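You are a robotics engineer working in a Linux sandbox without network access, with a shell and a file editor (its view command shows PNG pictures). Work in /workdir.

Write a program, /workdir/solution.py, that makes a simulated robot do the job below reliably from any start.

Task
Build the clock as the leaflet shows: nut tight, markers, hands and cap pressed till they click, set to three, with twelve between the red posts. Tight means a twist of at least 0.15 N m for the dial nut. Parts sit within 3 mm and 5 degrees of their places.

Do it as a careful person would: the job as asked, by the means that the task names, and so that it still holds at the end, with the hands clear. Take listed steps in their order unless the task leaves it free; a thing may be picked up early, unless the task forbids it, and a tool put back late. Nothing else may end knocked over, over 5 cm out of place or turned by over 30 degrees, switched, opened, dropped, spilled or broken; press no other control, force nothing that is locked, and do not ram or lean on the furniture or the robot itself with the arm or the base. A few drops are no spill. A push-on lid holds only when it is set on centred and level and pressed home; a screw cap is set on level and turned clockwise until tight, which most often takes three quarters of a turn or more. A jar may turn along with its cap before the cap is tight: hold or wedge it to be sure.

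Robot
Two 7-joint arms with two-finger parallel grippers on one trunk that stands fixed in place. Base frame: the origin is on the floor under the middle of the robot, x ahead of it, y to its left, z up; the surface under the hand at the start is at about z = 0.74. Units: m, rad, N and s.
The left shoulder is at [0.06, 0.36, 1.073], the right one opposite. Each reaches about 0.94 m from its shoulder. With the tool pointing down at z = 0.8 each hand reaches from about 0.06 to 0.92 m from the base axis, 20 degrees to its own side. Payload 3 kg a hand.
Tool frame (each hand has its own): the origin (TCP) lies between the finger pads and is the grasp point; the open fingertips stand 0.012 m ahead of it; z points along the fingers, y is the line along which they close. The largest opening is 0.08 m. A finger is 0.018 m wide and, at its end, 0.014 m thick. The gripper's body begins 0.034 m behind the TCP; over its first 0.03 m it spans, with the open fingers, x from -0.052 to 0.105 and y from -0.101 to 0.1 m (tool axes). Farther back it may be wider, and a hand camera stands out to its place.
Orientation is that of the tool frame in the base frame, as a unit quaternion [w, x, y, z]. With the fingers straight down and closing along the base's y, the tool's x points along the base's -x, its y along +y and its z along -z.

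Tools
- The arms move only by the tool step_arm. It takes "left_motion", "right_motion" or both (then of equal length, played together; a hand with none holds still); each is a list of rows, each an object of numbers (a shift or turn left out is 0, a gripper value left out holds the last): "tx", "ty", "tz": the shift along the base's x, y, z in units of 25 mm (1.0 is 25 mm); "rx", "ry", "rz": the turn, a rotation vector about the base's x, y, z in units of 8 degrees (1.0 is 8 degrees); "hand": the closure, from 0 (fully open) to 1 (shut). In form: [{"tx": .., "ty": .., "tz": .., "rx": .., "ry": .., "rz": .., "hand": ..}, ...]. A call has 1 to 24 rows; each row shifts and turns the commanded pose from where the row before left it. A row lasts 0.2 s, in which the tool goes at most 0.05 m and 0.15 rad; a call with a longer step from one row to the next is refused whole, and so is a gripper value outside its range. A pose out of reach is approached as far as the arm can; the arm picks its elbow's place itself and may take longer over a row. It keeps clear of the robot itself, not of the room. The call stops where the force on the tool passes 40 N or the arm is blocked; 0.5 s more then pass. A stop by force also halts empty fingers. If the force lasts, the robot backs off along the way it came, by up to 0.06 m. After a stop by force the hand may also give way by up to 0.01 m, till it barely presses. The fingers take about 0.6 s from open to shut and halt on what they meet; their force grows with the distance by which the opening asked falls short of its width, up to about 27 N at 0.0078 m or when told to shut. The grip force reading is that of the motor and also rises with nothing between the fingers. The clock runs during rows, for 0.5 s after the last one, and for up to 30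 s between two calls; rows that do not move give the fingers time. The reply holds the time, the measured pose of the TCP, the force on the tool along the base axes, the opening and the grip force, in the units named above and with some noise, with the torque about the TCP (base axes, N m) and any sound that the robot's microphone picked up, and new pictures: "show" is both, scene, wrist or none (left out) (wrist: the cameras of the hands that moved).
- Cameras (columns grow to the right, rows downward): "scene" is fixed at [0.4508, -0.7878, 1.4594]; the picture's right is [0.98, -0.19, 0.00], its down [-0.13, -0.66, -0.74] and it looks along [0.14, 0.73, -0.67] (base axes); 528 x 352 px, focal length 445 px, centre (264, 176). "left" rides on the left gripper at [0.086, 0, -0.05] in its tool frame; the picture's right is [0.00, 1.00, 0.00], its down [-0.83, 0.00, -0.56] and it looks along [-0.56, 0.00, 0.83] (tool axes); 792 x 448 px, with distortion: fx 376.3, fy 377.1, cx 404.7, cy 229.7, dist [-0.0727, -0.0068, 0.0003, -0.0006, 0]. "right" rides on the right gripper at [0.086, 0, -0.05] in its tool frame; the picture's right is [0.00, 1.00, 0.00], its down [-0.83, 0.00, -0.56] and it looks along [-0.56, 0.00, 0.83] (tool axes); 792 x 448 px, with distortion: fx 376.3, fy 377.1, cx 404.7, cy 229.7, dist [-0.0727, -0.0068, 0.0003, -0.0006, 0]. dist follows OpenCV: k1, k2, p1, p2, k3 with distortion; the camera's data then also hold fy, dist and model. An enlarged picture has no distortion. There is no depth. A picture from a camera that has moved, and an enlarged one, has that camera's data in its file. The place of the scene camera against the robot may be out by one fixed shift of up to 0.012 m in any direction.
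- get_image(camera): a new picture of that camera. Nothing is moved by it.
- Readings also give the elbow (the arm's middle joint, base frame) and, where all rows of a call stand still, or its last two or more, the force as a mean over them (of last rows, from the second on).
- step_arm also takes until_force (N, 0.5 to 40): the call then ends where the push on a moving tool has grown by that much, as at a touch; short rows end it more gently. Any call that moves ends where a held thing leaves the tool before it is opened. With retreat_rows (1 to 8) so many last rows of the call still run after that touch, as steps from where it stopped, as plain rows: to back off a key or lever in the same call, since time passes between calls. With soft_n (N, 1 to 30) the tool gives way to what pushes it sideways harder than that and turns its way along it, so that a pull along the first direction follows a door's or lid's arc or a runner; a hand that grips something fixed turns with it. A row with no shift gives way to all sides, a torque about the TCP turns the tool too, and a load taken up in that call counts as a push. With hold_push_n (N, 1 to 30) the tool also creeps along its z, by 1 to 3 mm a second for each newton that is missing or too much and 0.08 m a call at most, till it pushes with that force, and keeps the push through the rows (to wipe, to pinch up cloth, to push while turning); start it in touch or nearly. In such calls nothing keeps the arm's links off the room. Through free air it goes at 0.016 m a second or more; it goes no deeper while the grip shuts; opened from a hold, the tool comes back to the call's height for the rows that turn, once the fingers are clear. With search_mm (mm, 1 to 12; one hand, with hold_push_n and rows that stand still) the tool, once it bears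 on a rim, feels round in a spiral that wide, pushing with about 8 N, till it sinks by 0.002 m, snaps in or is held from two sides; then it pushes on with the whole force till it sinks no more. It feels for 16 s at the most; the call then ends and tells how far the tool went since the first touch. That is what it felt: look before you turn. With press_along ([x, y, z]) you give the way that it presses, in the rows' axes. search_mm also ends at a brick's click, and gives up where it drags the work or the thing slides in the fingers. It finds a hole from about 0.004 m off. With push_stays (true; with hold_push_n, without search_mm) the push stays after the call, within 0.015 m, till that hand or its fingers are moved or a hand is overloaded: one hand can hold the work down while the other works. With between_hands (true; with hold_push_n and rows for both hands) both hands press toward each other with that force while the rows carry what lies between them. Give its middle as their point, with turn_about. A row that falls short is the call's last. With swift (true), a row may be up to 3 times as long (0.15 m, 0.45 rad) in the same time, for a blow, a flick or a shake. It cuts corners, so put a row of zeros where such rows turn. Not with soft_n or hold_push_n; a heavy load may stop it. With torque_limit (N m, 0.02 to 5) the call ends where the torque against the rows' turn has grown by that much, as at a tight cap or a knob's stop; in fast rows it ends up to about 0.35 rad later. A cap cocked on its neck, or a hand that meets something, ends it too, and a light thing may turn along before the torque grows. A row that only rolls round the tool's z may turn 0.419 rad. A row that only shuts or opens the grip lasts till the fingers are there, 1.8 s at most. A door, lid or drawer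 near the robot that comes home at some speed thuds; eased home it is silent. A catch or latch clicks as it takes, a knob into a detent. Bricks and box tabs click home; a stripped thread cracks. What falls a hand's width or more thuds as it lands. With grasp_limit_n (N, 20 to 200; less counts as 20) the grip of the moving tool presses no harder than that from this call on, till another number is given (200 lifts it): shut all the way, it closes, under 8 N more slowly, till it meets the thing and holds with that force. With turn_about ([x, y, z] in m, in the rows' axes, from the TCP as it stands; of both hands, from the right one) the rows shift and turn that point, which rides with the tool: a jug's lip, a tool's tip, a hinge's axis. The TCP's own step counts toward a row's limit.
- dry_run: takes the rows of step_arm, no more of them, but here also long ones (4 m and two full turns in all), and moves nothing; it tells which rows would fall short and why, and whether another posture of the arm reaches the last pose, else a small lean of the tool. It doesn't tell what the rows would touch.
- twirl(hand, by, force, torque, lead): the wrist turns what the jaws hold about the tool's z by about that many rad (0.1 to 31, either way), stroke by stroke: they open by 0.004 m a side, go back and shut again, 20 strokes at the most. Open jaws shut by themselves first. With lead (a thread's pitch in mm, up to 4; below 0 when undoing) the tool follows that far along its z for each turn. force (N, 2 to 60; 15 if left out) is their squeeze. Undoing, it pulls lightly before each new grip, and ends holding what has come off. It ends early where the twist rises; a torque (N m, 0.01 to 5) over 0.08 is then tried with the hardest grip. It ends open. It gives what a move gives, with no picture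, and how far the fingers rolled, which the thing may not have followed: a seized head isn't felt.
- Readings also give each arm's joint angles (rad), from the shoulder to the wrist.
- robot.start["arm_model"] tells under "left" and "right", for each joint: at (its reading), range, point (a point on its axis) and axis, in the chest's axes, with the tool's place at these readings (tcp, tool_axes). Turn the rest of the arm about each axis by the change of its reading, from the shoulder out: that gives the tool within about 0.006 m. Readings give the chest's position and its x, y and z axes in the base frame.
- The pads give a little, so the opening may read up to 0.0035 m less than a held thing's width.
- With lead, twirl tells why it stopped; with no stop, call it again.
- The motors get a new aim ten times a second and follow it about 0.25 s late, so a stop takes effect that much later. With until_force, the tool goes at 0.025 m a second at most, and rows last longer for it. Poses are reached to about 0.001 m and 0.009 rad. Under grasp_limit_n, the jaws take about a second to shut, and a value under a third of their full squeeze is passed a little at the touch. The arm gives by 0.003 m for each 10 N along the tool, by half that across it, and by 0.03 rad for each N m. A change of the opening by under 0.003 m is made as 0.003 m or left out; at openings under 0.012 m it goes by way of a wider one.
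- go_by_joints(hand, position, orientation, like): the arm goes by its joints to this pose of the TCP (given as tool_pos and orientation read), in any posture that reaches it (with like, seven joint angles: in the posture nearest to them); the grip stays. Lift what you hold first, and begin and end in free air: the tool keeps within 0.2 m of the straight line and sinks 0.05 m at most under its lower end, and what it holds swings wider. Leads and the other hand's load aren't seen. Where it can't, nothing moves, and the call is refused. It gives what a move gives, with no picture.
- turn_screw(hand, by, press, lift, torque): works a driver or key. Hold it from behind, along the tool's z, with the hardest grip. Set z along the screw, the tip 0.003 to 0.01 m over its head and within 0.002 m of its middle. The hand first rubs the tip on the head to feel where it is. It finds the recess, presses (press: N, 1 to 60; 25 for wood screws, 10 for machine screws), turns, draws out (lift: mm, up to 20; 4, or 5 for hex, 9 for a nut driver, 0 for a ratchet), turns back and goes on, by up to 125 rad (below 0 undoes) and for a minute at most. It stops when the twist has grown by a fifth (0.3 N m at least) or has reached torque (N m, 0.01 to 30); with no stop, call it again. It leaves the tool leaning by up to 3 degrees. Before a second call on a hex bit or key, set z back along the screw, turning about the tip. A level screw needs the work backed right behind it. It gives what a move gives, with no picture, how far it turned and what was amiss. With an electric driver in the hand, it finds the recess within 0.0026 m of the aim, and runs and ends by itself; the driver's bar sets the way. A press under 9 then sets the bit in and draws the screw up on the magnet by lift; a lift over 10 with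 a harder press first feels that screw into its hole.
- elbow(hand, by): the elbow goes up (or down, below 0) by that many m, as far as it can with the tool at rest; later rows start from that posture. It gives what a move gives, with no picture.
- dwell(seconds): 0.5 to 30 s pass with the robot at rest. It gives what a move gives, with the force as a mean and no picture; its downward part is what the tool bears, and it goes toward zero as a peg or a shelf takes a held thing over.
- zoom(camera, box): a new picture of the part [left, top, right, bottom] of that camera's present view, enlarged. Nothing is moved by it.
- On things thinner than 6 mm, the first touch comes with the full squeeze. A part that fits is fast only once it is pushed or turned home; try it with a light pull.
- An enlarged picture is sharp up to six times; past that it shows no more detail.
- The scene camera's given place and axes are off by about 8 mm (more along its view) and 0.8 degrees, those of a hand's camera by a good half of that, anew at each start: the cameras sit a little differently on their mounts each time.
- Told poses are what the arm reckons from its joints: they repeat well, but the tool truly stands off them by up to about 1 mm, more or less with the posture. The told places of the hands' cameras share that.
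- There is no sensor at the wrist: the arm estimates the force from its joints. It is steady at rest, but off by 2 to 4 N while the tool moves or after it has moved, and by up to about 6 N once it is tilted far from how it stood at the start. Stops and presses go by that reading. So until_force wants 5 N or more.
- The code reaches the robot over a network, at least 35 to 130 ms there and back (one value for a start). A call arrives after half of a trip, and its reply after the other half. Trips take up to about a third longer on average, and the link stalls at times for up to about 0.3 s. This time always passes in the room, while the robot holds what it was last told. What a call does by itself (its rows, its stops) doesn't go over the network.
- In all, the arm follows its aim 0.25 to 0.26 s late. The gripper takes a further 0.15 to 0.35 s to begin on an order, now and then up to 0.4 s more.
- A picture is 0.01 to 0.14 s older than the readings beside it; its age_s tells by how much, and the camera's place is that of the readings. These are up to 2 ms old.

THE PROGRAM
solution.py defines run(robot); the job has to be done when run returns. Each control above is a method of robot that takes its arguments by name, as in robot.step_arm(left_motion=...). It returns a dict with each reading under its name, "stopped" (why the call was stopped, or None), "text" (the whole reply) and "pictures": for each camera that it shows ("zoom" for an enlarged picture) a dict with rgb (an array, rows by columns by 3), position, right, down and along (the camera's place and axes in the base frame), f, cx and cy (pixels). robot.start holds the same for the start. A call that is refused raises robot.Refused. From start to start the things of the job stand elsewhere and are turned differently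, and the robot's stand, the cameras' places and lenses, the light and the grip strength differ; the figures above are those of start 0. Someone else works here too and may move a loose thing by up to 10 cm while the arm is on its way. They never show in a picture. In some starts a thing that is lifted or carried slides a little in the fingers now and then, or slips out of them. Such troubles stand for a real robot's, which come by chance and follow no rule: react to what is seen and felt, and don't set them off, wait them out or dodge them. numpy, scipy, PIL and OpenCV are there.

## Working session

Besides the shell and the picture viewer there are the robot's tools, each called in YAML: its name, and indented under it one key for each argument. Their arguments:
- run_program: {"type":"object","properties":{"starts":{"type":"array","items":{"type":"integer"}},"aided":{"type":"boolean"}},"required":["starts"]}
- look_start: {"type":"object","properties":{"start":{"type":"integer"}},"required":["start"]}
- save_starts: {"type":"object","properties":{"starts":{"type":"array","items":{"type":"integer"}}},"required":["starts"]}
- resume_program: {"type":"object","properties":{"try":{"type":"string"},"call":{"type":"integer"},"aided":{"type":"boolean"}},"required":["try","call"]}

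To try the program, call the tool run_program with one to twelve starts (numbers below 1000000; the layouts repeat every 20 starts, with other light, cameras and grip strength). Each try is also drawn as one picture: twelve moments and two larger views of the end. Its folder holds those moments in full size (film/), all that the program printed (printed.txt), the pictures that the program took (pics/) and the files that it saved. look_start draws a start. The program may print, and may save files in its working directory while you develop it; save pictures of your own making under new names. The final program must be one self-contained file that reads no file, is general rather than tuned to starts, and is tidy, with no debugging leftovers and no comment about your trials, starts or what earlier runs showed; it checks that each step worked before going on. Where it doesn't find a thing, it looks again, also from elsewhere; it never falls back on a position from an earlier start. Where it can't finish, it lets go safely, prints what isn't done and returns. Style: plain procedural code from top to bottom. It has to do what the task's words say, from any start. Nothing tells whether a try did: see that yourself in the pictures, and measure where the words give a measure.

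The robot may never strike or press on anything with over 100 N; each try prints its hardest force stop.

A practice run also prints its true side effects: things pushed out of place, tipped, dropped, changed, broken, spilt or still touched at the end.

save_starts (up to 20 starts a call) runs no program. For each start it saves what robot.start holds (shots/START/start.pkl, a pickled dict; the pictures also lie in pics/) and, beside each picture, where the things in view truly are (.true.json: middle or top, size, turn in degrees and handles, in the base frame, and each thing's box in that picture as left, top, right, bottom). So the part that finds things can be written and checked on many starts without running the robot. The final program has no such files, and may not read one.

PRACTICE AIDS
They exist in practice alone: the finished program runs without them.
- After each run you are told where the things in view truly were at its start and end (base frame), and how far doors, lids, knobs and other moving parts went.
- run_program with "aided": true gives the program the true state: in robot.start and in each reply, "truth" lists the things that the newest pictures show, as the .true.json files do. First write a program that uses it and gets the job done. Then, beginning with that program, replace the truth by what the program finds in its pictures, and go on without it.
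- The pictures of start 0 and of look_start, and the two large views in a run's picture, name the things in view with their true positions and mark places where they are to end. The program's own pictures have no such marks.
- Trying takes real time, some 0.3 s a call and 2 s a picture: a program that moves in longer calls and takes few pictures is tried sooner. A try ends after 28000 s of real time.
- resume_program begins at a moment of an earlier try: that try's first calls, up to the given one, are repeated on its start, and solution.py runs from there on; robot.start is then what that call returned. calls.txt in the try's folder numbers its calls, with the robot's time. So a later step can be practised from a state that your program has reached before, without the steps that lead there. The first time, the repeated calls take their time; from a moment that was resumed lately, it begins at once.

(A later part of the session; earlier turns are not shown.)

```bash
cd /workdir; cat dev/p3_find.py; cat dev/p4_handle.py
```

```text
# ---------------------------------------------------------------- finding things

def is_washer(part):
    return part.height < 5 * MM


def middle_of(part, pose):
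    return place(pose, -part.height / 2 * UP)


def turned(pose, angles):
    return [pose @ upright((0, 0, 0), angle) for angle in angles]


def tinted(tint, shades):
    """Which of these shades, given as the logarithms of red, green and blue, have this tint."""
    red, yellow = shades[..., 0] - shades[..., 1], shades[..., 1] - shades[..., 2]
    if tint == "red":
        return (red > 0.5) & (yellow < 0.35)
    if tint == "gold":
        return (yellow > 0.5) & (red < 0.55)
    return (np.abs(red) < 0.17) & (np.abs(yellow - 0.03) < 0.2)


def shades_at(view, points):
    pixels = project(view, points)
    return lookup(view.shade, pixels)[lookup(view.clear, pixels) > 0]


def tint_fits(view, name, pose):
    """Whether a good share of a part has its tint; the rest may glare or mirror what is near."""
    part = PARTS[name]
    radii = part.bore + np.array([0.3, 0.55, 0.8]) * (part.radius - part.bore)
    body = np.vstack([ring(radius, -share * part.height, 16) for radius in radii for share in (0.1, 0.5)])
    shades = shades_at(view, place(pose, body[:, :3]))
    around = shades_at(view, middle_of(part, pose) + ring(part.radius + 9 * MM, 0)[:, :3])
    if len(shades) < 10 or len(around) < 5:
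        return False
    fitting, lighter = tinted(part.tint, shades), shades.mean(1) - np.percentile(around.mean(1), 80)
    on_dark_case = name == "rubber washer" and apart(pose[:3, 3], W.movement[:3, 3]) < CASE_HALF
    if part.tint == "dark" and not on_dark_case:
        fitting &= lighter < -0.15
    if name == "large marker":
        fitting |= lighter > 0.15
    return fitting.mean() > 0.2


def find_patches(view, name, z):
    """The places at the height z where a picture has a patch of a part's tint and size, best first."""
    part = PARTS[name]
    plan = plan_view(view, z, MM)
    shade, size = cv2.GaussianBlur(plan.shade, (0, 0), 1), part.radius / MM
    alike = tinted(part.tint, shade) & (plan.clear > 0)
    if part.tint == "dark":
        alike &= cv2.morphologyEx(shade.mean(2), cv2.MORPH_BLACKHAT, np.ones((4 * int(size) + 1,) * 2, np.uint8)) > 0.25
    alike = np.float32(alike)
    scores = cv2.GaussianBlur(alike, (0, 0), 0.6 * size) - cv2.GaussianBlur(alike, (0, 0), 1.5 * size)
    return peaks(plan, scores, 0.28, 2 * int(size) + 1)


def flipped(part, pose):
    return pose @ frame(-part.height * UP, turn([np.pi, 0, 0]))


def resting_poses(part, middle):
    """The ways in which a part may lie with its middle at this point."""
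    pose, pivot = frame(middle + part.height / 2 * UP), -part.height / 2 * UP
    leans = (12, 24, 36) if is_washer(part) else (15, 30, 45, 60, 75, 90, 105)
    return [pose, flipped(part, pose)] + [tipped(pose, lean * DEG * axis, pivot) for lean in leans
                                          for axis in heading(np.arange(0, 360, 15) * DEG)]


def aim_blade(views, part, pose, span=180):
    """Turns a hand about its hub, by up to so many degrees, to where the pictures show its blade. Also returns how well."""
    return search(views, partial(blade_outline, part), turned(pose, np.arange(-span, span + 1) * DEG), 0, 0.6 * MM)


def looks_like(views, name, pose):
    """Whether the part at a pose has this kind's tint and, if it is one of the clock's hands, not the other one's blade."""
    if name in HOURS and name != max(HOURS, key=lambda kind: aim_blade(views, PARTS[kind], pose)[1]):
        return False
    return any(tint_fits(view, name, pose) for view in views)


def spot_stray(view, part, rough, span=10 * MM):
    """Looks in one picture for a part in any attitude near a point. Returns its middle and how well it shows."""
    outline = partial(round_outline, without_blade(part))
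    middle = middle_of(part, search([view], outline, resting_poses(part, rough)[::3], span, MM)[0])
    pose, score = search([view], outline, resting_poses(part, middle), 1.5 * MM, 0.5 * MM)
    return middle_of(part, pose), score


def evidence(views, outline, pose):
    """How many of an outline's points the pictures bear out, less a toll for each; unlike a share, it favours more detail."""
    return sum((likeness([view], outline, pose) - 0.3) * len(traced(view, outline, pose)[0]) for view in views)


def fit_stray(views, part, rough):
    """A part in any attitude near a point, from two pictures. Returns its pose and how well it shows."""
    outline, tries, fits = partial(fallen_outline, part), [], []
    middle = spot_stray(views[0], part, rough, 16 * MM)[0]
    axes = [5 * unit(middle - views[0].camera[:3, 3]), 0.25 * views[0].camera[:3, 0]]
    for pose in resting_poses(part, middle):
        pose = search(views[:1], outline, [pose], 4 * MM, 0.5 * MM)[0]
        pose = search(views, outline, [pose], 6.5 * MM, 0.25 * MM, axes)[0]
        tries.append(fit(views, outline, pose, doubts(MM, MM, lean=6 * DEG * bool(tries), axes=pose[:3, :3]))[0])
    leaning_tries = sorted(tries, key=lambda pose: -evidence(views, outline, pose))[:8]
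    for pose, lean in [(tries[0], 0.0), *((pose, 6 * DEG) for pose in leaning_tries)]:
        pose = fit(views, outline, pose, doubts(MM, MM, lean=lean, axes=pose[:3, :3]), 0.6 * MM)[0]
        fits += [pose, flipped(part, pose)]
    if len(part.blade):
        outline = partial(round_outline, part)
        fits = [aim_blade(views, part, pose)[0] for pose in fits]
        fits = [fit(views, outline, pose, doubts(MM, MM, 3 * DEG, 3 * DEG, axes=pose[:3, :3]), 0.6 * MM)[0] for pose in fits]
    favours = [1.1 if abs(wrap(lean_of(pose), np.pi / 2)) < 4 * DEG else 1 for pose in fits]  # for standing or lying level
    best = fits[np.argmax([favour * evidence(views, outline, pose) for favour, pose in zip(favours, fits)])]
    return best, likeness(views, partial(round_outline, part), best)


def find_parts(view, name, z=None):
    """The poses of all upright parts of this kind that a picture shows, best first."""
    part, found = PARTS[name], []
    outline = partial(round_outline, part)
    z = W.table + part.top if z is None else z
    for centre in circles(view, z, part.radius - 0.4 * part.bevel)[:60]:
        pose = upright(centre)
        if not tint_fits(view, name, pose):
            continue
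        if len(part.blade):
            pose = aim_blade([view], part, pose)[0]
        pose = search([view], outline, [pose], 2 * MM, 0.5 * MM)[0]
        doubt = part_doubts(part, MM, 0) + doubts(ray=along_ray(view, centre, W.mount_doubt[view.hand]))
        pose = fit([view], outline, pose, doubt)[0]
        score = likeness([view], outline, pose)
        new = all(apart(pose[:3, 3], known[:3, 3]) > part.radius for _, known in found)
        if score > 0.55 and new and looks_like([view], name, pose):
            found.append((score, pose))
    return [pose for _, pose in sorted(found, key=lambda item: -item[0])]


def find_panel(view, z):
    """The panel by its circle of holes, or None."""
    plan = plan_view(view, z, MM)
    depth = cv2.morphologyEx(plan.shade[..., 2], cv2.MORPH_BLACKHAT, np.ones((13, 13), np.uint8)) * plan.clear
    holes = peaks(plan, cv2.GaussianBlur(depth, (0, 0), 1.5), 0.5, 13)[:200]
    best, best_seen = None, 0.5
    for centre in holes:
        spokes = (holes - centre)[np.abs(np.linalg.norm(holes - centre, axis=1) - HOLE_CIRCLE) < 5 * MM]
        votes = np.exp(12j * bearing(spokes.T)).sum()
        if abs(votes) > 5:
            poses = turned(upright(centre, np.angle(votes) / 12), np.array([-30, 0, 30]) * DEG)
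            pose = search([view], panel_outline, poses, 3 * MM, 1.5 * MM)[0]
            pose, seen = fit([view], panel_outline, pose, doubts(5 * MM, 10 * MM, 3 * DEG), 4 * MM)
            if seen > best_seen:
                best, best_seen = pose, seen
    return best


def toward_red(view, pose):
    """The cradle's pose turned by quarters, so that its x points between the red posts."""
    tops = [(x * MM, side * y * MM, GUIDE_TOP) for x, y in ((97, 79), (97, 87), (79, 97), (87, 97)) for side in (-1, 1)]
    return max(turned(pose, np.arange(4) * np.pi / 2),
               key=lambda option: (tinted("red", shades_at(view, place(option, tops))) - 0.5).sum())


def fit_cradle(view, poses, span, height):
    """Fits the cradle near one of these poses, given how far off its height may be. Also returns the share that was seen."""
    fits, outlines = [], [cradle_outline] + [clock_outline, guides_outline] * W.panel_carried
    for outline in [clock_outline] if W.panel_seated else outlines:
        pose = search([view], outline, poses, span, span / 8)[0]
        pose = search([view], outline, turned(pose, np.arange(-3, 4) * DEG), 3 * MM, MM)[0]
        fits.append(fit([view], outline, pose, doubts(2 * MM, height, 2 * DEG), 1.5 * MM, 0.4))
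    pose, seen = max(fits, key=lambda item: item[1])
    return toward_red(view, pose), seen


def find_cradle(view):
    """The cradle by either of its red posts, or None."""
    plan = plan_view(view, W.table + 45 * MM, MM)
    red = np.float32(tinted("red", plan.shade)) * plan.clear
    best, best_seen = None, 0.5
    for post in peaks(plan, cv2.GaussianBlur(red, (0, 0), 9), 0.4, 41)[:4]:
        poses = [upright(np.r_[post[:2], W.table], yaw) @ frame(-np.mean(POST) * np.array([1, 1, 0]))
                 for yaw in np.arange(0, 360, 2) * DEG]
        pose, seen = fit_cradle(view, poses, 14 * MM, 2 * MM)
        if seen > best_seen:
            best, best_seen = pose, seen
    return best


def find_leaflet(view):
    """The foot of the leaflet, which stands behind the cradle, with x toward its back, or None. The table is the redder."""
    view = SimpleNamespace(**{**vars(view), "clear": view.clear.copy(), "fields": {}})
    hide(view, place(W.cradle, [(x, y, z) for x in (-0.106, 0.106) for y in (-0.106, 0.106) for z in (0, GUIDE_TOP)]))
    poses = turned(upright(W.cradle[:3, 3] + [0.22, 0, 0]), np.arange(-20, 20, 0.5) * DEG)
    pose, score = search([view], leaflet_outline, poses, 0.1, 2 * MM, np.diag([1, 0, 0])[:2])
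    table, paper = (shades_at(view, place(pose, leaflet_outline(None)[:, :3] + [x * MM, 0, 0])) @ [1, 0, -1] for x in (-10, 5))
    return pose if score > 0.68 and table.size * paper.size and np.median(table) > np.median(paper) + 0.12 else None


def leaning(pose, angles, count):
    """The movement's pose tipped about the middle of its case by each angle, to so many sides."""
    return [tipped(pose, angle * axis, CASE_HEIGHT / 2 * UP)
            for angle in angles for axis in heading(np.arange(count) * 2 * np.pi / count)]


def find_movements(view):
    """Places where a dark case with a brass shaft over it may stand, best first."""
    plan = plan_view(view, W.table + 20 * MM, MM)
    light = plan.shade.mean(2)
    bright = cv2.dilate(cv2.GaussianBlur(light, (0, 0), 5), np.ones((91, 91), np.uint8))
    dark = np.float32((light < bright - 0.55) & (np.abs(plan.shade[..., 0] - plan.shade[..., 2]) < 0.22)) * plan.clear
    scores = cv2.GaussianBlur(dark, (0, 0), 14) - cv2.GaussianBlur(dark, (0, 0), 45)
    found = []
    for centre in peaks(plan, scores, 0.22, 51)[:5]:
        poses = turned(upright(np.r_[centre[:2], W.table + BOARD]), np.arange(0, 90, 5) * DEG)
        pose, score = search([view], case_outline, poses, 12 * MM, 2 * MM)
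        if score > 0.3:
            found.append((score, pose))
    return [pose for _, pose in sorted(found, key=lambda item: -item[0])]


def fit_case(views, poses):
    """Fits the movement near the best of these poses, with x toward its hanger. Also returns the share that was seen."""
    pose = search(views, case_outline, poses, 12 * MM, 2 * MM)[0]
    pose = search(views, case_outline, turned(pose, np.arange(0, 90, 3) * DEG), 4 * MM, 2 * MM)[0]
    pose = fit(views, case_outline, pose, doubts(3 * MM, 3 * MM, 5 * DEG, 5 * DEG), 5 * MM)[0]
    pose = search(views, movement_outline, turned(pose, np.arange(4) * np.pi / 2), 0, MM)[0]
    poses = [frame(up * MM * UP) @ leant for up in (-2, 0, 2) for spun in turned(pose, np.arange(-6, 7, 3) * DEG)
             for leant in [spun, *leaning(spun, [3 * DEG], 6)]]
    pose = search(views, movement_outline, poses, 2 * MM, MM)[0]
    return fit(views, movement_outline, pose, doubts(2 * MM, 2 * MM, 3 * DEG, 3 * DEG), 1.5 * MM)


def fit_movement(views, rough, ray):
    """Fits the movement, level or tipped, at any height along a ray through a rough pose."""
    fits = []
    for lift in sorted(np.arange(-12, 50, 6) * MM, key=abs):
        level = frame(lift * ray / ray[2]) @ rough
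        fits += [fit_case(views, [level]), fit_case(views, leaning(level, np.arange(6, 32, 6) * DEG, 16))]
        if max(seen for _, seen in fits) > 0.8:
            break
    return max(fits, key=lambda item: item[1])


# ---------------------------------------------------------------- calibrating the hand cameras

def sight_marks(view, outlines, marks, span):
    """Yields the number and pixel of each mark that a picture shows. The marks are first matched as a group."""
    def group(eye):
        return np.vstack([carried(frame(offset), outline(eye - offset)) for outline, offset in zip(outlines, marks - middle)])

    middle = marks.mean(0)
    poses = [frame(middle + along_ray(view, middle, depth)) for depth in np.linspace(-0.7, 0.7, 7) * span]
    pose = search([view], group, poses, span, span / 16)[0]
    pose = fit([view], group, pose, doubts(2 * MM, 0, DEG, DEG, along_ray(view, middle, 5 * MM)), 2 * MM)[0]
    for index, (outline, mark) in enumerate(zip(outlines, place(pose, marks - middle))):
        pose = search([view], outline, [frame(mark)], 1.5 * MM, 0.5 * MM)[0]
        pose, seen = fit([view], outline, pose, doubts(MM, ray=along_ray(view, mark, 2 * MM)))
        if seen > 0.6:
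            yield index, project(view, pose[:3, 3])


def solve_mount(views, outlines, marks, rigid):
    """The camera's true place on the hand, from upright round marks seen at several turns of the wrist. The marks'
    height is about known; if rigid, so is their pattern. Returns their true places and how closely the pictures agree."""
    def moved(x):
        if rigid:
            return place(upright(marks.mean(0) + x[6:9], x[9]), marks - marks.mean(0))
        return marks + np.c_[x[6:].reshape(-1, 2), np.zeros(len(marks))]

    def misses(x):
        for view in views:
            view.camera = view.tool @ W.told_mount[hand] @ nudge(x)
        places = moved(x)
        off = [(project(view, places[index]) - pixel) / pixels_per_metre(view, places[index])
               for view, index, pixel in sightings]
        return np.r_[np.ravel(off), 0.02 * x[:6], 0.001 * x[6:], places[0, 2] - marks[0, 2]] / MM

    hand, x, spread = views[0].hand, np.zeros(10 if rigid else 6 + 2 * len(marks)), np.inf
    for span in (24 * MM, 4 * MM):
        sightings = [(view, *sighting) for view in views for sighting in sight_marks(view, outlines, moved(x), span)]
        if len(sightings) < 0.6 * len(views) * len(marks):
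            return marks, np.inf
        x = least_squares(misses, x, loss="soft_l1", f_scale=0.3, x_scale=MM).x
        spread = np.percentile(np.abs(misses(x)[:2 * len(sightings)]), 85) * MM
    print("   mount", x[:3] * 1000, x[3:6] / DEG, len(sightings), "of", len(views) * len(marks), round(spread * 1000, 2))
    W.mount[hand] = W.told_mount[hand] @ nudge(x)
    return moved(x), spread


# ---------------------------------------------------------------- getting about and looking around

CARRY = 140 * MM  # the height above the table at which the tool travels
PARKING = {"left": (0.5, 0.35, 1.2), "right": (0.36, -0.44, 1.05)}
LOOKOUTS = {"left": ((0.53, 0.17, 1.02, 22), (0.42, 0.17, 1.02, 22), (0.6, 0.2, 1.02, 15), (0.48, -0.04, 1.04, 22),
                     (0.62, 0.02, 1.04, 15)),  # the tool's place and its pitch in degrees
            "right": ((0.51, -0.3, 1.08, 22), (0.42, -0.33, 1.02, 22), (0.6, -0.35, 1.02, 15), (0.48, -0.1, 1.04, 22),
                      (0.62, -0.14, 1.04, 15))}
CALIBRATION_VIEWS = ((-70, 12, 0.22), (0, -8, 0.27), (0, 18, 0.2), (80, 25, 0.2), (160, 12, 0.22))  # yaw, pitch, range


def other(hand):
    return HANDS[hand == "left"]


def is_unsafe(hand, pose):
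    """Whether the left elbow, which may have a wall beside it, would swing outward at this tool pose."""
    return hand == "left" and cramped(hand, pose) > 5 * MM


def rise(hand):
    """Straight up to the travelling height."""
    for _ in range(2):
        short = W.table + CARRY - W.aim[hand][2]
        if short > 3 * MM:
            lift(hand, short, 0.2)


def swing(hand, goal):
    """Goes to a tool pose by the joints, which leaves turns to the last one and sets the elbow upright over the arm."""
    joints, angle = reading(hand, "joint angles"), azimuth(hand, goal)
    like = [-SIDE[hand] * angle, joints[1], 0.0, joints[3], 0.0, joints[5], SIDE[hand] * (goal[3] - angle)]
    x, y, z, w = Rotation.from_matrix(tool_frame(goal)[:3, :3]).as_quat().tolist()
    try:
        reply = note(W.robot.go_by_joints(hand=hand, position=goal[:3].tolist(), orientation=[w, x, y, z],
                                          like=[float(joint) for joint in like]))
    except W.robot.Refused:
        print("   swing refused", hand, goal, joints)
        move(hand, goal)
        return
    W.aim[hand] = goal.copy()
    if reply["stopped"]:
        W.aim[hand] = pose_now(hand)
        raise Trouble(f"a turn was stopped: {reply['stopped']}")


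def cross(hand, goal):
    """A move high above the table. Big turns by rows would swing the elbow out, so they are left to the wrist.
    An elbow that has drifted is set upright; the tool dips meanwhile, so over the clock it goes higher first."""
    unturned = goal.copy()
    unturned[3] = W.aim[hand][3] + azimuth(hand, goal) - azimuth(hand, W.aim[hand])
    small = abs(goal[3] - unturned[3]) < 50 * DEG
    if small or np.abs(unturned - W.aim[hand]).max() > 2 * MM:
        move(hand, goal if small else unturned)
    drift = abs(reading(hand, "joint angles")[2])
    if drift > 0.5 and goal[2] < W.table + 0.2 and W.cradle is not None and apart(goal, W.cradle[:3, 3]) < 0.14:
        move(hand, raised(W.aim[hand], 50 * MM))
        swing(hand, raised(goal, 50 * MM))
        move(hand, goal)
    elif drift > 0.3 or not small:
        swing(hand, goal)


def park(hand):
    """Takes a hand out of the way. The left arm goes by its joints, since on a straight way its elbow would swing outward."""
    goal = pose_at(PARKING[hand])
    if np.abs(W.aim[hand] - goal).max() > 0.02:
        rise(hand)
        neutral = np.r_[W.aim[hand][:3], azimuth(hand, W.aim[hand]), W.aim[hand][4:]]
        if abs(neutral[3] - W.aim[hand][3]) > 120 * DEG:
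            swing(hand, neutral)
        (swing if hand == "left" else cross)(hand, goal)


def travel(hand, goal):
    """Up, across and down to a tool pose, with the other hand out of the way."""
    if is_unsafe(hand, goal):
        raise Trouble("the left elbow has no room for this move")
    park(other(hand))
    if apart(goal, W.aim[hand]) > 15 * MM or np.abs(goal[3:] - W.aim[hand][3:]).max() > 10 * DEG:
        rise(hand)
        cross(hand, raised(goal, max(0.0, W.table + CARRY - goal[2])))
        if goal[2] > W.table + CARRY - MM:
            return
    move(hand, goal)


def lookout(hand, index):
    *position, pitch = LOOKOUTS[hand][index]
    return pose_at(position, 0.0, pitch * DEG)


def look_around(hand):
    """Yields wide pictures of the table: the latest ones first, then new ones from place after place."""
    yield from sorted(W.views[::-1], key=lambda view: view.hand != hand)[:4]
    for looker in (hand, other(hand)):
        for index in range(len(LOOKOUTS[looker])):
            travel(looker, lookout(looker, index))
            W.views.append(wide_view(looker))
            yield W.views[-1]


def calibration_marks(view):
    """The panel's holes for the right camera, the markers in their rack for the left one."""
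    if view.hand == "right":
        panel = find_panel(view, W.table + PANEL_ON_BLOCK)
        if panel is None:
            return [], []
        panel[:3, 3] = on_level(view, project(view, panel[:3, 3]), W.table + PANEL_ON_BLOCK)
        outlines = [partial(hole_outline, hole_kind(hour)) for hour in range(12)]
        return outlines, place(panel, hole_places())
    markers = [(name, pose) for name in ("small marker", "large marker") for pose in find_parts(view, name)]
    middle = np.median([pose[:3, 3] for _, pose in markers] or [np.zeros(3)], 0)
    markers = [(name, pose) for name, pose in markers if apart(pose[:3, 3], middle) < 0.13]
    if len(markers) < 6:
        return [], []
    pixels = project(view, [pose[:3, 3] for _, pose in markers])
    return ([partial(round_outline, PARTS[name]) for name, _ in markers],
            on_level(view, pixels, W.table + PARTS["small marker"].top))


def calibrate(hand):
    """Finds how a camera really sits on its hand, by looking at the same marks from all round."""
    for index in (0, 1, 0, 2, 3):
        W.mount[hand] = W.told_mount[hand]
        travel(hand, lookout(hand, index))
        overview = wide_view(hand)
        outlines, marks = calibration_marks(overview)
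        if not outlines:
            continue
        views = []
        for yaw, pitch, distance in CALIBRATION_VIEWS:
            yaw = yaw if hand == "right" else -yaw - 20
            poses = [viewpoint(hand, np.mean(marks, 0), distance, yaw * DEG, (pitch + more) * DEG)
                     for more in sorted(range(-24, 25, 3), key=abs)]
            travel(hand, min(poses, key=partial(cramped, hand, margin=25 * MM)))
            views.append(close_view(hand, marks, 25 * MM))
        marks, spread = solve_mount(views, outlines, marks, rigid=hand == "right")
        if spread < 0.5 * MM:
            W.mount_doubt[hand] = 1.5 * MM
            overview.camera = overview.tool @ W.mount[hand]
            W.views.append(overview)
            if hand == "right":
                W.table = marks[0, 2] - PANEL_ON_BLOCK
            return
    raise Trouble(f"the {hand} camera could not be calibrated")


# ---------------------------------------------------------------- gripping and feeling

def touch_down(hand, z, force=6.0, step=1.0 * MM):
    """Lowers the tool slowly to the height z. Returns whether it touched something on the way.
    The force reading is noisy, so a touch well above that height counts only if it comes again."""
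    for _ in range(2):
        goal = raised(W.aim[hand], z - W.aim[hand][2])
        touched = play(lines({hand: goal}, step / 0.2), until_force=force) is not None
        if not touched or W.aim[hand][2] < z + 9 * MM:
            break
    return touched


def grip(hand, width):
    """Shuts the jaws. Returns whether they stand as on a thing of this width."""
    set_jaws(hand, 0)
    return width - 4.5 * MM < opening(hand) < width + 1.5 * MM


def hold(hand, name, pose):
    """Notes that the jaws have gripped a thing at this pose. Rubber gives, and the movement's shaft has thinner steps."""
    least = {"rubber washer": 15 * MM, "movement": LEAST_OPENING}.get(name, opening(hand) - 2.5 * MM)
    W.held = SimpleNamespace(hand=hand, name=name, pose=inverse(tool_now(hand)) @ pose, least=least, spoiled=False)


def let_go():
    hand, W.held = W.held.hand, None
    set_jaws(hand, opening(hand) + 10 * MM)
    lift(hand, 30 * MM)


def push(hand, force, seconds=1.6, **options):
    """Presses straight down with this force."""
    rows = {hand + "_motion": [row()] * round(seconds / 0.2)}
    note(W.robot.step_arm(**rows, hold_push_n=force, press_along=[0, 0, -1], **options))
    W.aim[hand] = pose_now(hand)


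def clearance(pose, floor):
    """How far the hand's body and camera stay from the clock and from a level floor at this tool pose."""
    points = place(tool_frame(pose), HAND_POINTS)
    local = place(inverse(W.cradle), points)
    level = np.abs(local[:, :2]).max(1)
    return min(points[:, 2].min() - floor, *(np.maximum(level - half, local[:, 2] - top).min() for half, top in CLOCK_STEPS))


def yaw_choices(hand, position, yaws):
    """The given yaws and their full turns that the wrist can take at this place, nearest to neutral first."""
    choices = [wrap(yaw) + turns * 2 * np.pi for yaw in yaws for turns in (-1, 0, 1)]
    return sorted((yaw for yaw in choices if spare_roll(hand, pose_at(position, yaw)) > 8 * DEG), key=abs)
```

```bash
cd /workdir; cat dev/build.sh; cat dev/hook.py 2>/dev/null | head -150; cat dev/rec.py; ls dev
```

```text
#!/bin/bash
# usage: build.sh [LAST] [RESUME_DIR STEP]
cd /workdir
R=None; [ -n "$2" ] && R="('$2',$3)"
{ cat $(ls dev/p[0-9]*.py | LC_ALL=C sort); [ -f dev/x.py ] && cat dev/x.py; echo; echo "LAST=${1:-None}; RESUME=$R; VERBOSE=${V:-0}; KEEP=${K:-1}; CHAOS=${C:-0}; SEED=${S:-0}; MIDAIR=${M:-0}"; cat dev/hook.py; } > solution.py
python3 -m pyflakes solution.py 2>/dev/null | grep -v "redefinition\|imported but" ; python3 -m py_compile solution.py
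[ -n "$2" ] && grep "== step $3 " runs/$2/log.txt
true


# ================= DEV HOOK =================
import pickle as _pk, os as _os, time as _time, traceback as _tb, builtins as _bi, re as _re
_log = open('log.txt', 'w')
np.set_printoptions(suppress=True, precision=2, linewidth=200)
def print(*a):
    _bi.print(*a, file=_log, flush=True)
    if str(a[0]).startswith(('Trouble', 'Warning')): _bi.print(str(a[0]).replace('Trouble with the ', '')[:110])
class _Rob:
    def __init__(s, r): s.r = r; s.n = 0; s.ey = 0; s.h = 'left'; s.start = r.start; s.Refused = r.Refused
    def __getattr__(s, name):
        f = getattr(s.r, name)
        def g(**k):
            s.n += 1
            rep = f(**k)
            if 'truth' in rep: s.truth = rep['truth']
            if name != 'zoom':
                h = k.get('hand') or ('left' if 'left_motion' in k else 'right' if 'right_motion' in k else getattr(s, 'h', 'left')); s.h = h
                opts = {a: b for a, b in k.items() if not a.endswith('_motion')}
                s.ey = max(s.ey, rep['left_elbow'][1]); opts = {a: b for a, b in opts.items() if a not in ('hand', 'position', 'orientation', 'like', 'grasp_limit_n')}
                if name == 'go_by_joints': opts = np.array(rep[h + '_joint angles'])
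                rows = k.get(h + '_motion', [])
                extra = _re.sub(r'stops so far: \d+, the hardest at \d+ N', '', ' '.join(l for l in rep['text'].split('\n') if not _re.match(r'(left_|right_|time|chest|\w+ joints allow)', l)))
                hs = HANDS if 'left_motion' in k and 'right_motion' in k or name == 'dwell' and getattr(W, 'two', 0) else [h]
                if name != 'dwell' or VERBOSE: print(f"  #{s.n} t{rep['time']:.0f} {name} {len(rows)}{rows[0] if len(rows)==1 and 'hand' in rows[0] else ''} {opts if len(opts) else ''}", *[f"{h[0]} {np.array(rep[h+'_tool_pos'])*1000} F{np.round(rep[h+'_contact_force'],0)} w{rep[h+'_grip_width']*1000:.1f}" + (f" EY{rep['left_elbow'][1]:.2f} {np.array(rep['left_joint angles'])}" if h == 'left' and rep['left_elbow'][1] > 0.395 else '') for h in hs], extra[:400])
            return rep
        return g
_fit, _cv, _wv, _pics = fit, close_view, wide_view, []
def _flush():
    while _pics:
        n, v = _pics.pop(0)
        im = np.clip(np.exp(v.shade) - 16, 0, 255).astype('u1')[..., ::-1].copy()
        im[v.clear == 0] = im[v.clear == 0] * 0.75 + 20
        for k, (o, p, seen) in enumerate(list(v.marks.values())[-14:]):
            if getattr(o, 'func', None) is held_outline: o = partial(round_outline, *o.args)
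            for q in traced(v, o, p)[1]:
                if np.abs(q).max() < 5000: cv2.circle(im, (int(q[0] * 16), int(q[1] * 16)), 20, (255, 255, 0) if seen > .6 else (0, 0, 255), -1, cv2.LINE_AA, 4)
            if k < 4: cv2.putText(im, f'{seen:.2f}', (5, 60 + 25 * k), 0, .8, (0, 255, 255), 2)
        cv2.putText(im, f'#{n}', (5, 28), 0, 1, (0, 255, 0), 2)
        cv2.imwrite(f'v{n:04d}.jpg', im)
        if KEEP:
            u = SimpleNamespace(**vars(v)); u.rgb = cv2.imencode('.png', np.clip(np.exp(v.shade) - 15.5, 0, 255).astype('u1'))[1]; u.clear = cv2.imencode('.png', v.clear)[1]
            u.fields = {}; u.marks = {k: m[1:] for k, m in v.marks.items()}; del u.shade; _pk.dump(u, open(f'v{n:04d}.pkl', 'wb'))
def fit(views, outline, pose, doubt, reach=MM, in_view=0.5):
    p, seen = _fit(views, outline, pose, doubt, reach, in_view)
    for v in views:
        if hasattr(v, 'marks'): v.marks[(getattr(getattr(outline, 'func', outline), '__name__', '').replace('case', 'movement'), *np.round(p[:2, 3] * 40))] = (outline, p, seen)
    return p, seen
def _keep(v):
    if len(_pics) > 6: keep = _pics[-5:]; del _pics[-5:]; _flush(); _pics.extend(keep)
    v.marks = {}; _pics.append((W.robot.n, v)); return v
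_rng = None
def close_view(*a, **k):
    global _rng
    v = _keep(_cv(*a, **k))
    if CHAOS and W.attempt < 2:
        if _rng is None: _rng = np.random.default_rng(int(abs(W.lens['left'].f) * 1e4) + SEED)
        p = CHAOS * (0.3 if 7 <= _step <= 18 else 1) * (0.5 if W.attempt else 1) * (0.3 if _step < 2 else 1)
        u = _rng.random(); who = _tb.extract_stack()[-2].name
        if who in ('panel_in_hands',) and not MIDAIR: return v
        if u < p:
            print('   CHAOS blank', who); v.shade = cv2.GaussianBlur(v.shade, (0, 0), 30)
        elif u < 2 * p:
            print('   CHAOS raise', who); raise Trouble('injected in ' + who)
    return v
def wide_view(*a, **k): return _keep(_wv(*a, **k))
def _save(i):
    d = {k: v for k, v in vars(W).items() if k != 'robot'}
    d['examined'] = None
    d['views'] = [SimpleNamespace(**{**vars(v), 'fields': {}, 'marks': {}, 'shade': v.shade.astype('f2')}) for v in W.views[-6:]]
    _pk.dump((W.robot.n, d), open(f'ck{i}.pkl', 'wb'))
def run(robot):
    global _step
    rob = _Rob(robot); first = 0; t0 = _time.time()
    if RESUME:
        first = RESUME[1]; rob.n, d = _pk.load(open(f'/workdir/runs/{RESUME[0]}/ck{first}.pkl', 'rb')); vars(W).update(d); W.robot = rob; W.examined = None; W.leaflet = getattr(W, 'leaflet', None); W.panel_carried = first > 4; W.failed_grips = []; W.pushed = getattr(W, 'pushed', 0.0)
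        for v in W.views: v.shade = v.shade.astype('f4')
        rest(); [follow_wrist(h) for h in HANDS]; W.views.clear()
    else:
        begin(rob)
    try:
        for i, (name, step) in list(enumerate(STEPS))[first:LAST]:
            if not W.settled: rest()
            _step = i
            _save(i); print(f'== step {i} {name} call {rob.n} real {_time.time()-t0:.0f} elbow y {rob.ey:.2f}'); rob.ey = 0
            if not persist(name, step): _bi.print('GAVE UP', name); break
        if LAST is None: stand_back()
        rest(); _save(i + 1); print(f'== step {i+1} end call {rob.n}')
    except Exception:
        print(_tb.format_exc()[-900:]); _bi.print('FAILED')
    _flush()
# replays recorded pictures: r=Rec(run); r.state(step); r.view(call)
import glob,json,pickle,re,os,sys,time
exec(''.join(open(f).read() for f in sorted(glob.glob('/workdir/dev/p[0-9]*.py'))))
np.set_printoptions(suppress=True,precision=2,linewidth=200)
class Rec:
    def __init__(s,run):
        s.run=run; s.d=d='/workdir/runs/'+run
        zc=[int(l.split()[0]) for l in open(d+'/calls.txt') if l.split()[-1]=='zoom']
        fs=sorted(glob.glob(d+'/pics/*_zoom.json'),key=lambda f:int(os.path.basename(f).split('_')[0]))
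        s.files=dict(zip(zc,fs)); s.moves=[]; s.off={}; s.steps={}
        for l in open(d+'/log.txt'):
            m=re.match(r'  #(\d+) .*? ([lr]) \[([^\]]*)\] F\[[^\]]*\] w(-?[\d.]+)',l)
            if m: s.moves.append((int(m.group(1)),{'l':'left','r':'right'}[m.group(2)],float(m.group(4))/1000,np.array(m.group(3).split(),float)/1000))
            m=re.match(r'== step (\d+) .*call (\d+)',l)
            if m: s.steps[int(m.group(1))]=int(m.group(2))
        s.ends=sorted(int(f[-8:-4]) for f in glob.glob(d+'/v*.jpg'))
    def state(s,step):
        vars(W).update(pickle.load(open(f'{s.d}/ck{step}.pkl','rb'))[1]); W.views=[]; W.leaflet=None; W.panel_carried=step>4; W.robot=s; W.settled=True
    def calls(s,step):
        return [n for n in s.ends if s.steps[step]<n<=s.steps.get(step+1,1e9) and n in s.files]
    def wide(s,n): return all(n-k in s.files for k in range(4)) and not any(n-k in s.ends for k in (1,2,3))
    def pic(s,n):
        p=json.load(open(s.files[n])); p['rgb']=cv2.imread(s.files[n][:-4]+'png')[...,::-1].copy(); return p
    def zoom(s,**k): return {'text':'','pictures':{'zoom':s.pic(s.queue.pop(0))}}
    def tool(s,hand,p):
        if hand not in s.off:
            A=[];b=[]
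            for n in s.ends:
                m=[m for m in s.moves if m[0]<n]
                if n in s.files and m and m[-1][1]==hand and n-m[-1][0]<=2:
                    c=told_camera(json.load(open(s.files[n]))); A.append(np.c_[(c@inverse(W.told_mount[hand]))[:3,:3],np.eye(3)]); b.append(c[:3,3]-m[-1][3])
            A=np.vstack(A); b=np.concatenate(b); x0=np.r_[W.told_mount[hand][:3,3],0,0,0]
            s.off[hand]=least_squares(lambda x:np.r_[(A@x-b)*1000,(x-x0)*30],x0,loss='cauchy',f_scale=.3,x_scale=1e-3).x
        c=told_camera(p); t=c@inverse(W.told_mount[hand]); x=s.off[hand]; t[:3,3]=c[:3,3]-t[:3,:3]@x[:3]-x[3:]; return t
    def view(s,n,hand=None):
        _,h,w,_=[m for m in s.moves if m[0]<n][-1]; hand=hand or h; p=s.pic(n)
        tool=s.tool(hand,p); x,y,z,q=Rotation.from_matrix(tool[:3,:3]).as_quat()
        W.reply={**W.reply,hand+'_tool_pos':tool[:3,3],hand+'_grip_width':w,hand+'_orientation':[q,x,y,z]}
        if s.wide(n): s.queue=list(range(n-3,n+1)); return wide_view(hand)
        return make_view(hand,p,p['rgb'],p['f'],(p['cx']-.5,p['cy']-.5),np.ones(p['rgb'].shape[:2],np.uint8))
def runs(least=20,ck=2):
    return [os.path.basename(d) for d in sorted(glob.glob('/workdir/runs/0*')) if os.path.exists(f'{d}/ck{ck}.pkl') and os.path.exists(d+'/ck0.pkl') and len(glob.glob(d+'/pics/*zoom.json'))>=least]
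def draw(v,items,label=''):
    im=np.clip(np.exp(v.shade)-16,0,255).astype('u1')[...,::-1].copy(); im[v.clear==0]=im[v.clear==0]*.75+20
    for k,(o,p) in enumerate(items):
        for q in traced(v,o,p)[1]:
            if np.abs(q).max()<5000: cv2.circle(im,(int(q[0]*16),int(q[1]*16)),20,[(255,255,0),(0,0,255),(0,255,0)][k%3],-1,cv2.LINE_AA,4)
    return cv2.putText(im,label,(5,28),0,im.shape[1]/900,(0,255,0),2)
def sheet(ims,cols=2,w=792):
    ims=[cv2.resize(i,(w,int(w*.5657)),interpolation=cv2.INTER_AREA) for i in ims]
    while len(ims)%cols: ims.append(0*ims[0])
    cv2.imwrite('/workdir/tmp/a.png',np.vstack([np.hstack(ims[i:i+cols]) for i in range(0,len(ims),cols)]))
ba.py
build.sh
collect.py
data.py
ed.py
final.sh
fp.py
geo.py
hook.py
l.sh
last.py
lib0.py
lint.py
m.py
m2.py
mont.py
p1_base.py
p2_vision.py
p3_find.py
p4_handle.py
p5_movement.py
p6_parts.py
p6b_mount.py
p7_panel.py
p9_run.py
r.sh
rec.py
s.sh
st.sh
t1.py
t10.py
t11.py
t12.py
t13.py
t14.py
t15.py
t16.py
t17.py
t18.py
t19.py
t2.py
t20.py
t21.py
t22.py
t23.py
t24.py
t25.py
t26.py
t27.py
t28.py
t29.py
t3.py
t30.py
t31.py
t32.py
t33.py
t34.py
t35.py
t36.py
t37.py
t38.py
t39.py
t4.py
t40.py
t41.py
t42.py
t43.py
t44.py
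t45.py
t46.py
t47.py
t48.py
t49.py
t5.py
t50.py
t51.py
t52.py
t53.py
t6.py
t60.py
t61.py
t62.py
t7.py
t8.py
t9.py
th.py
util.py
wide.py
x_probe.txt
x_scatter.txt
```

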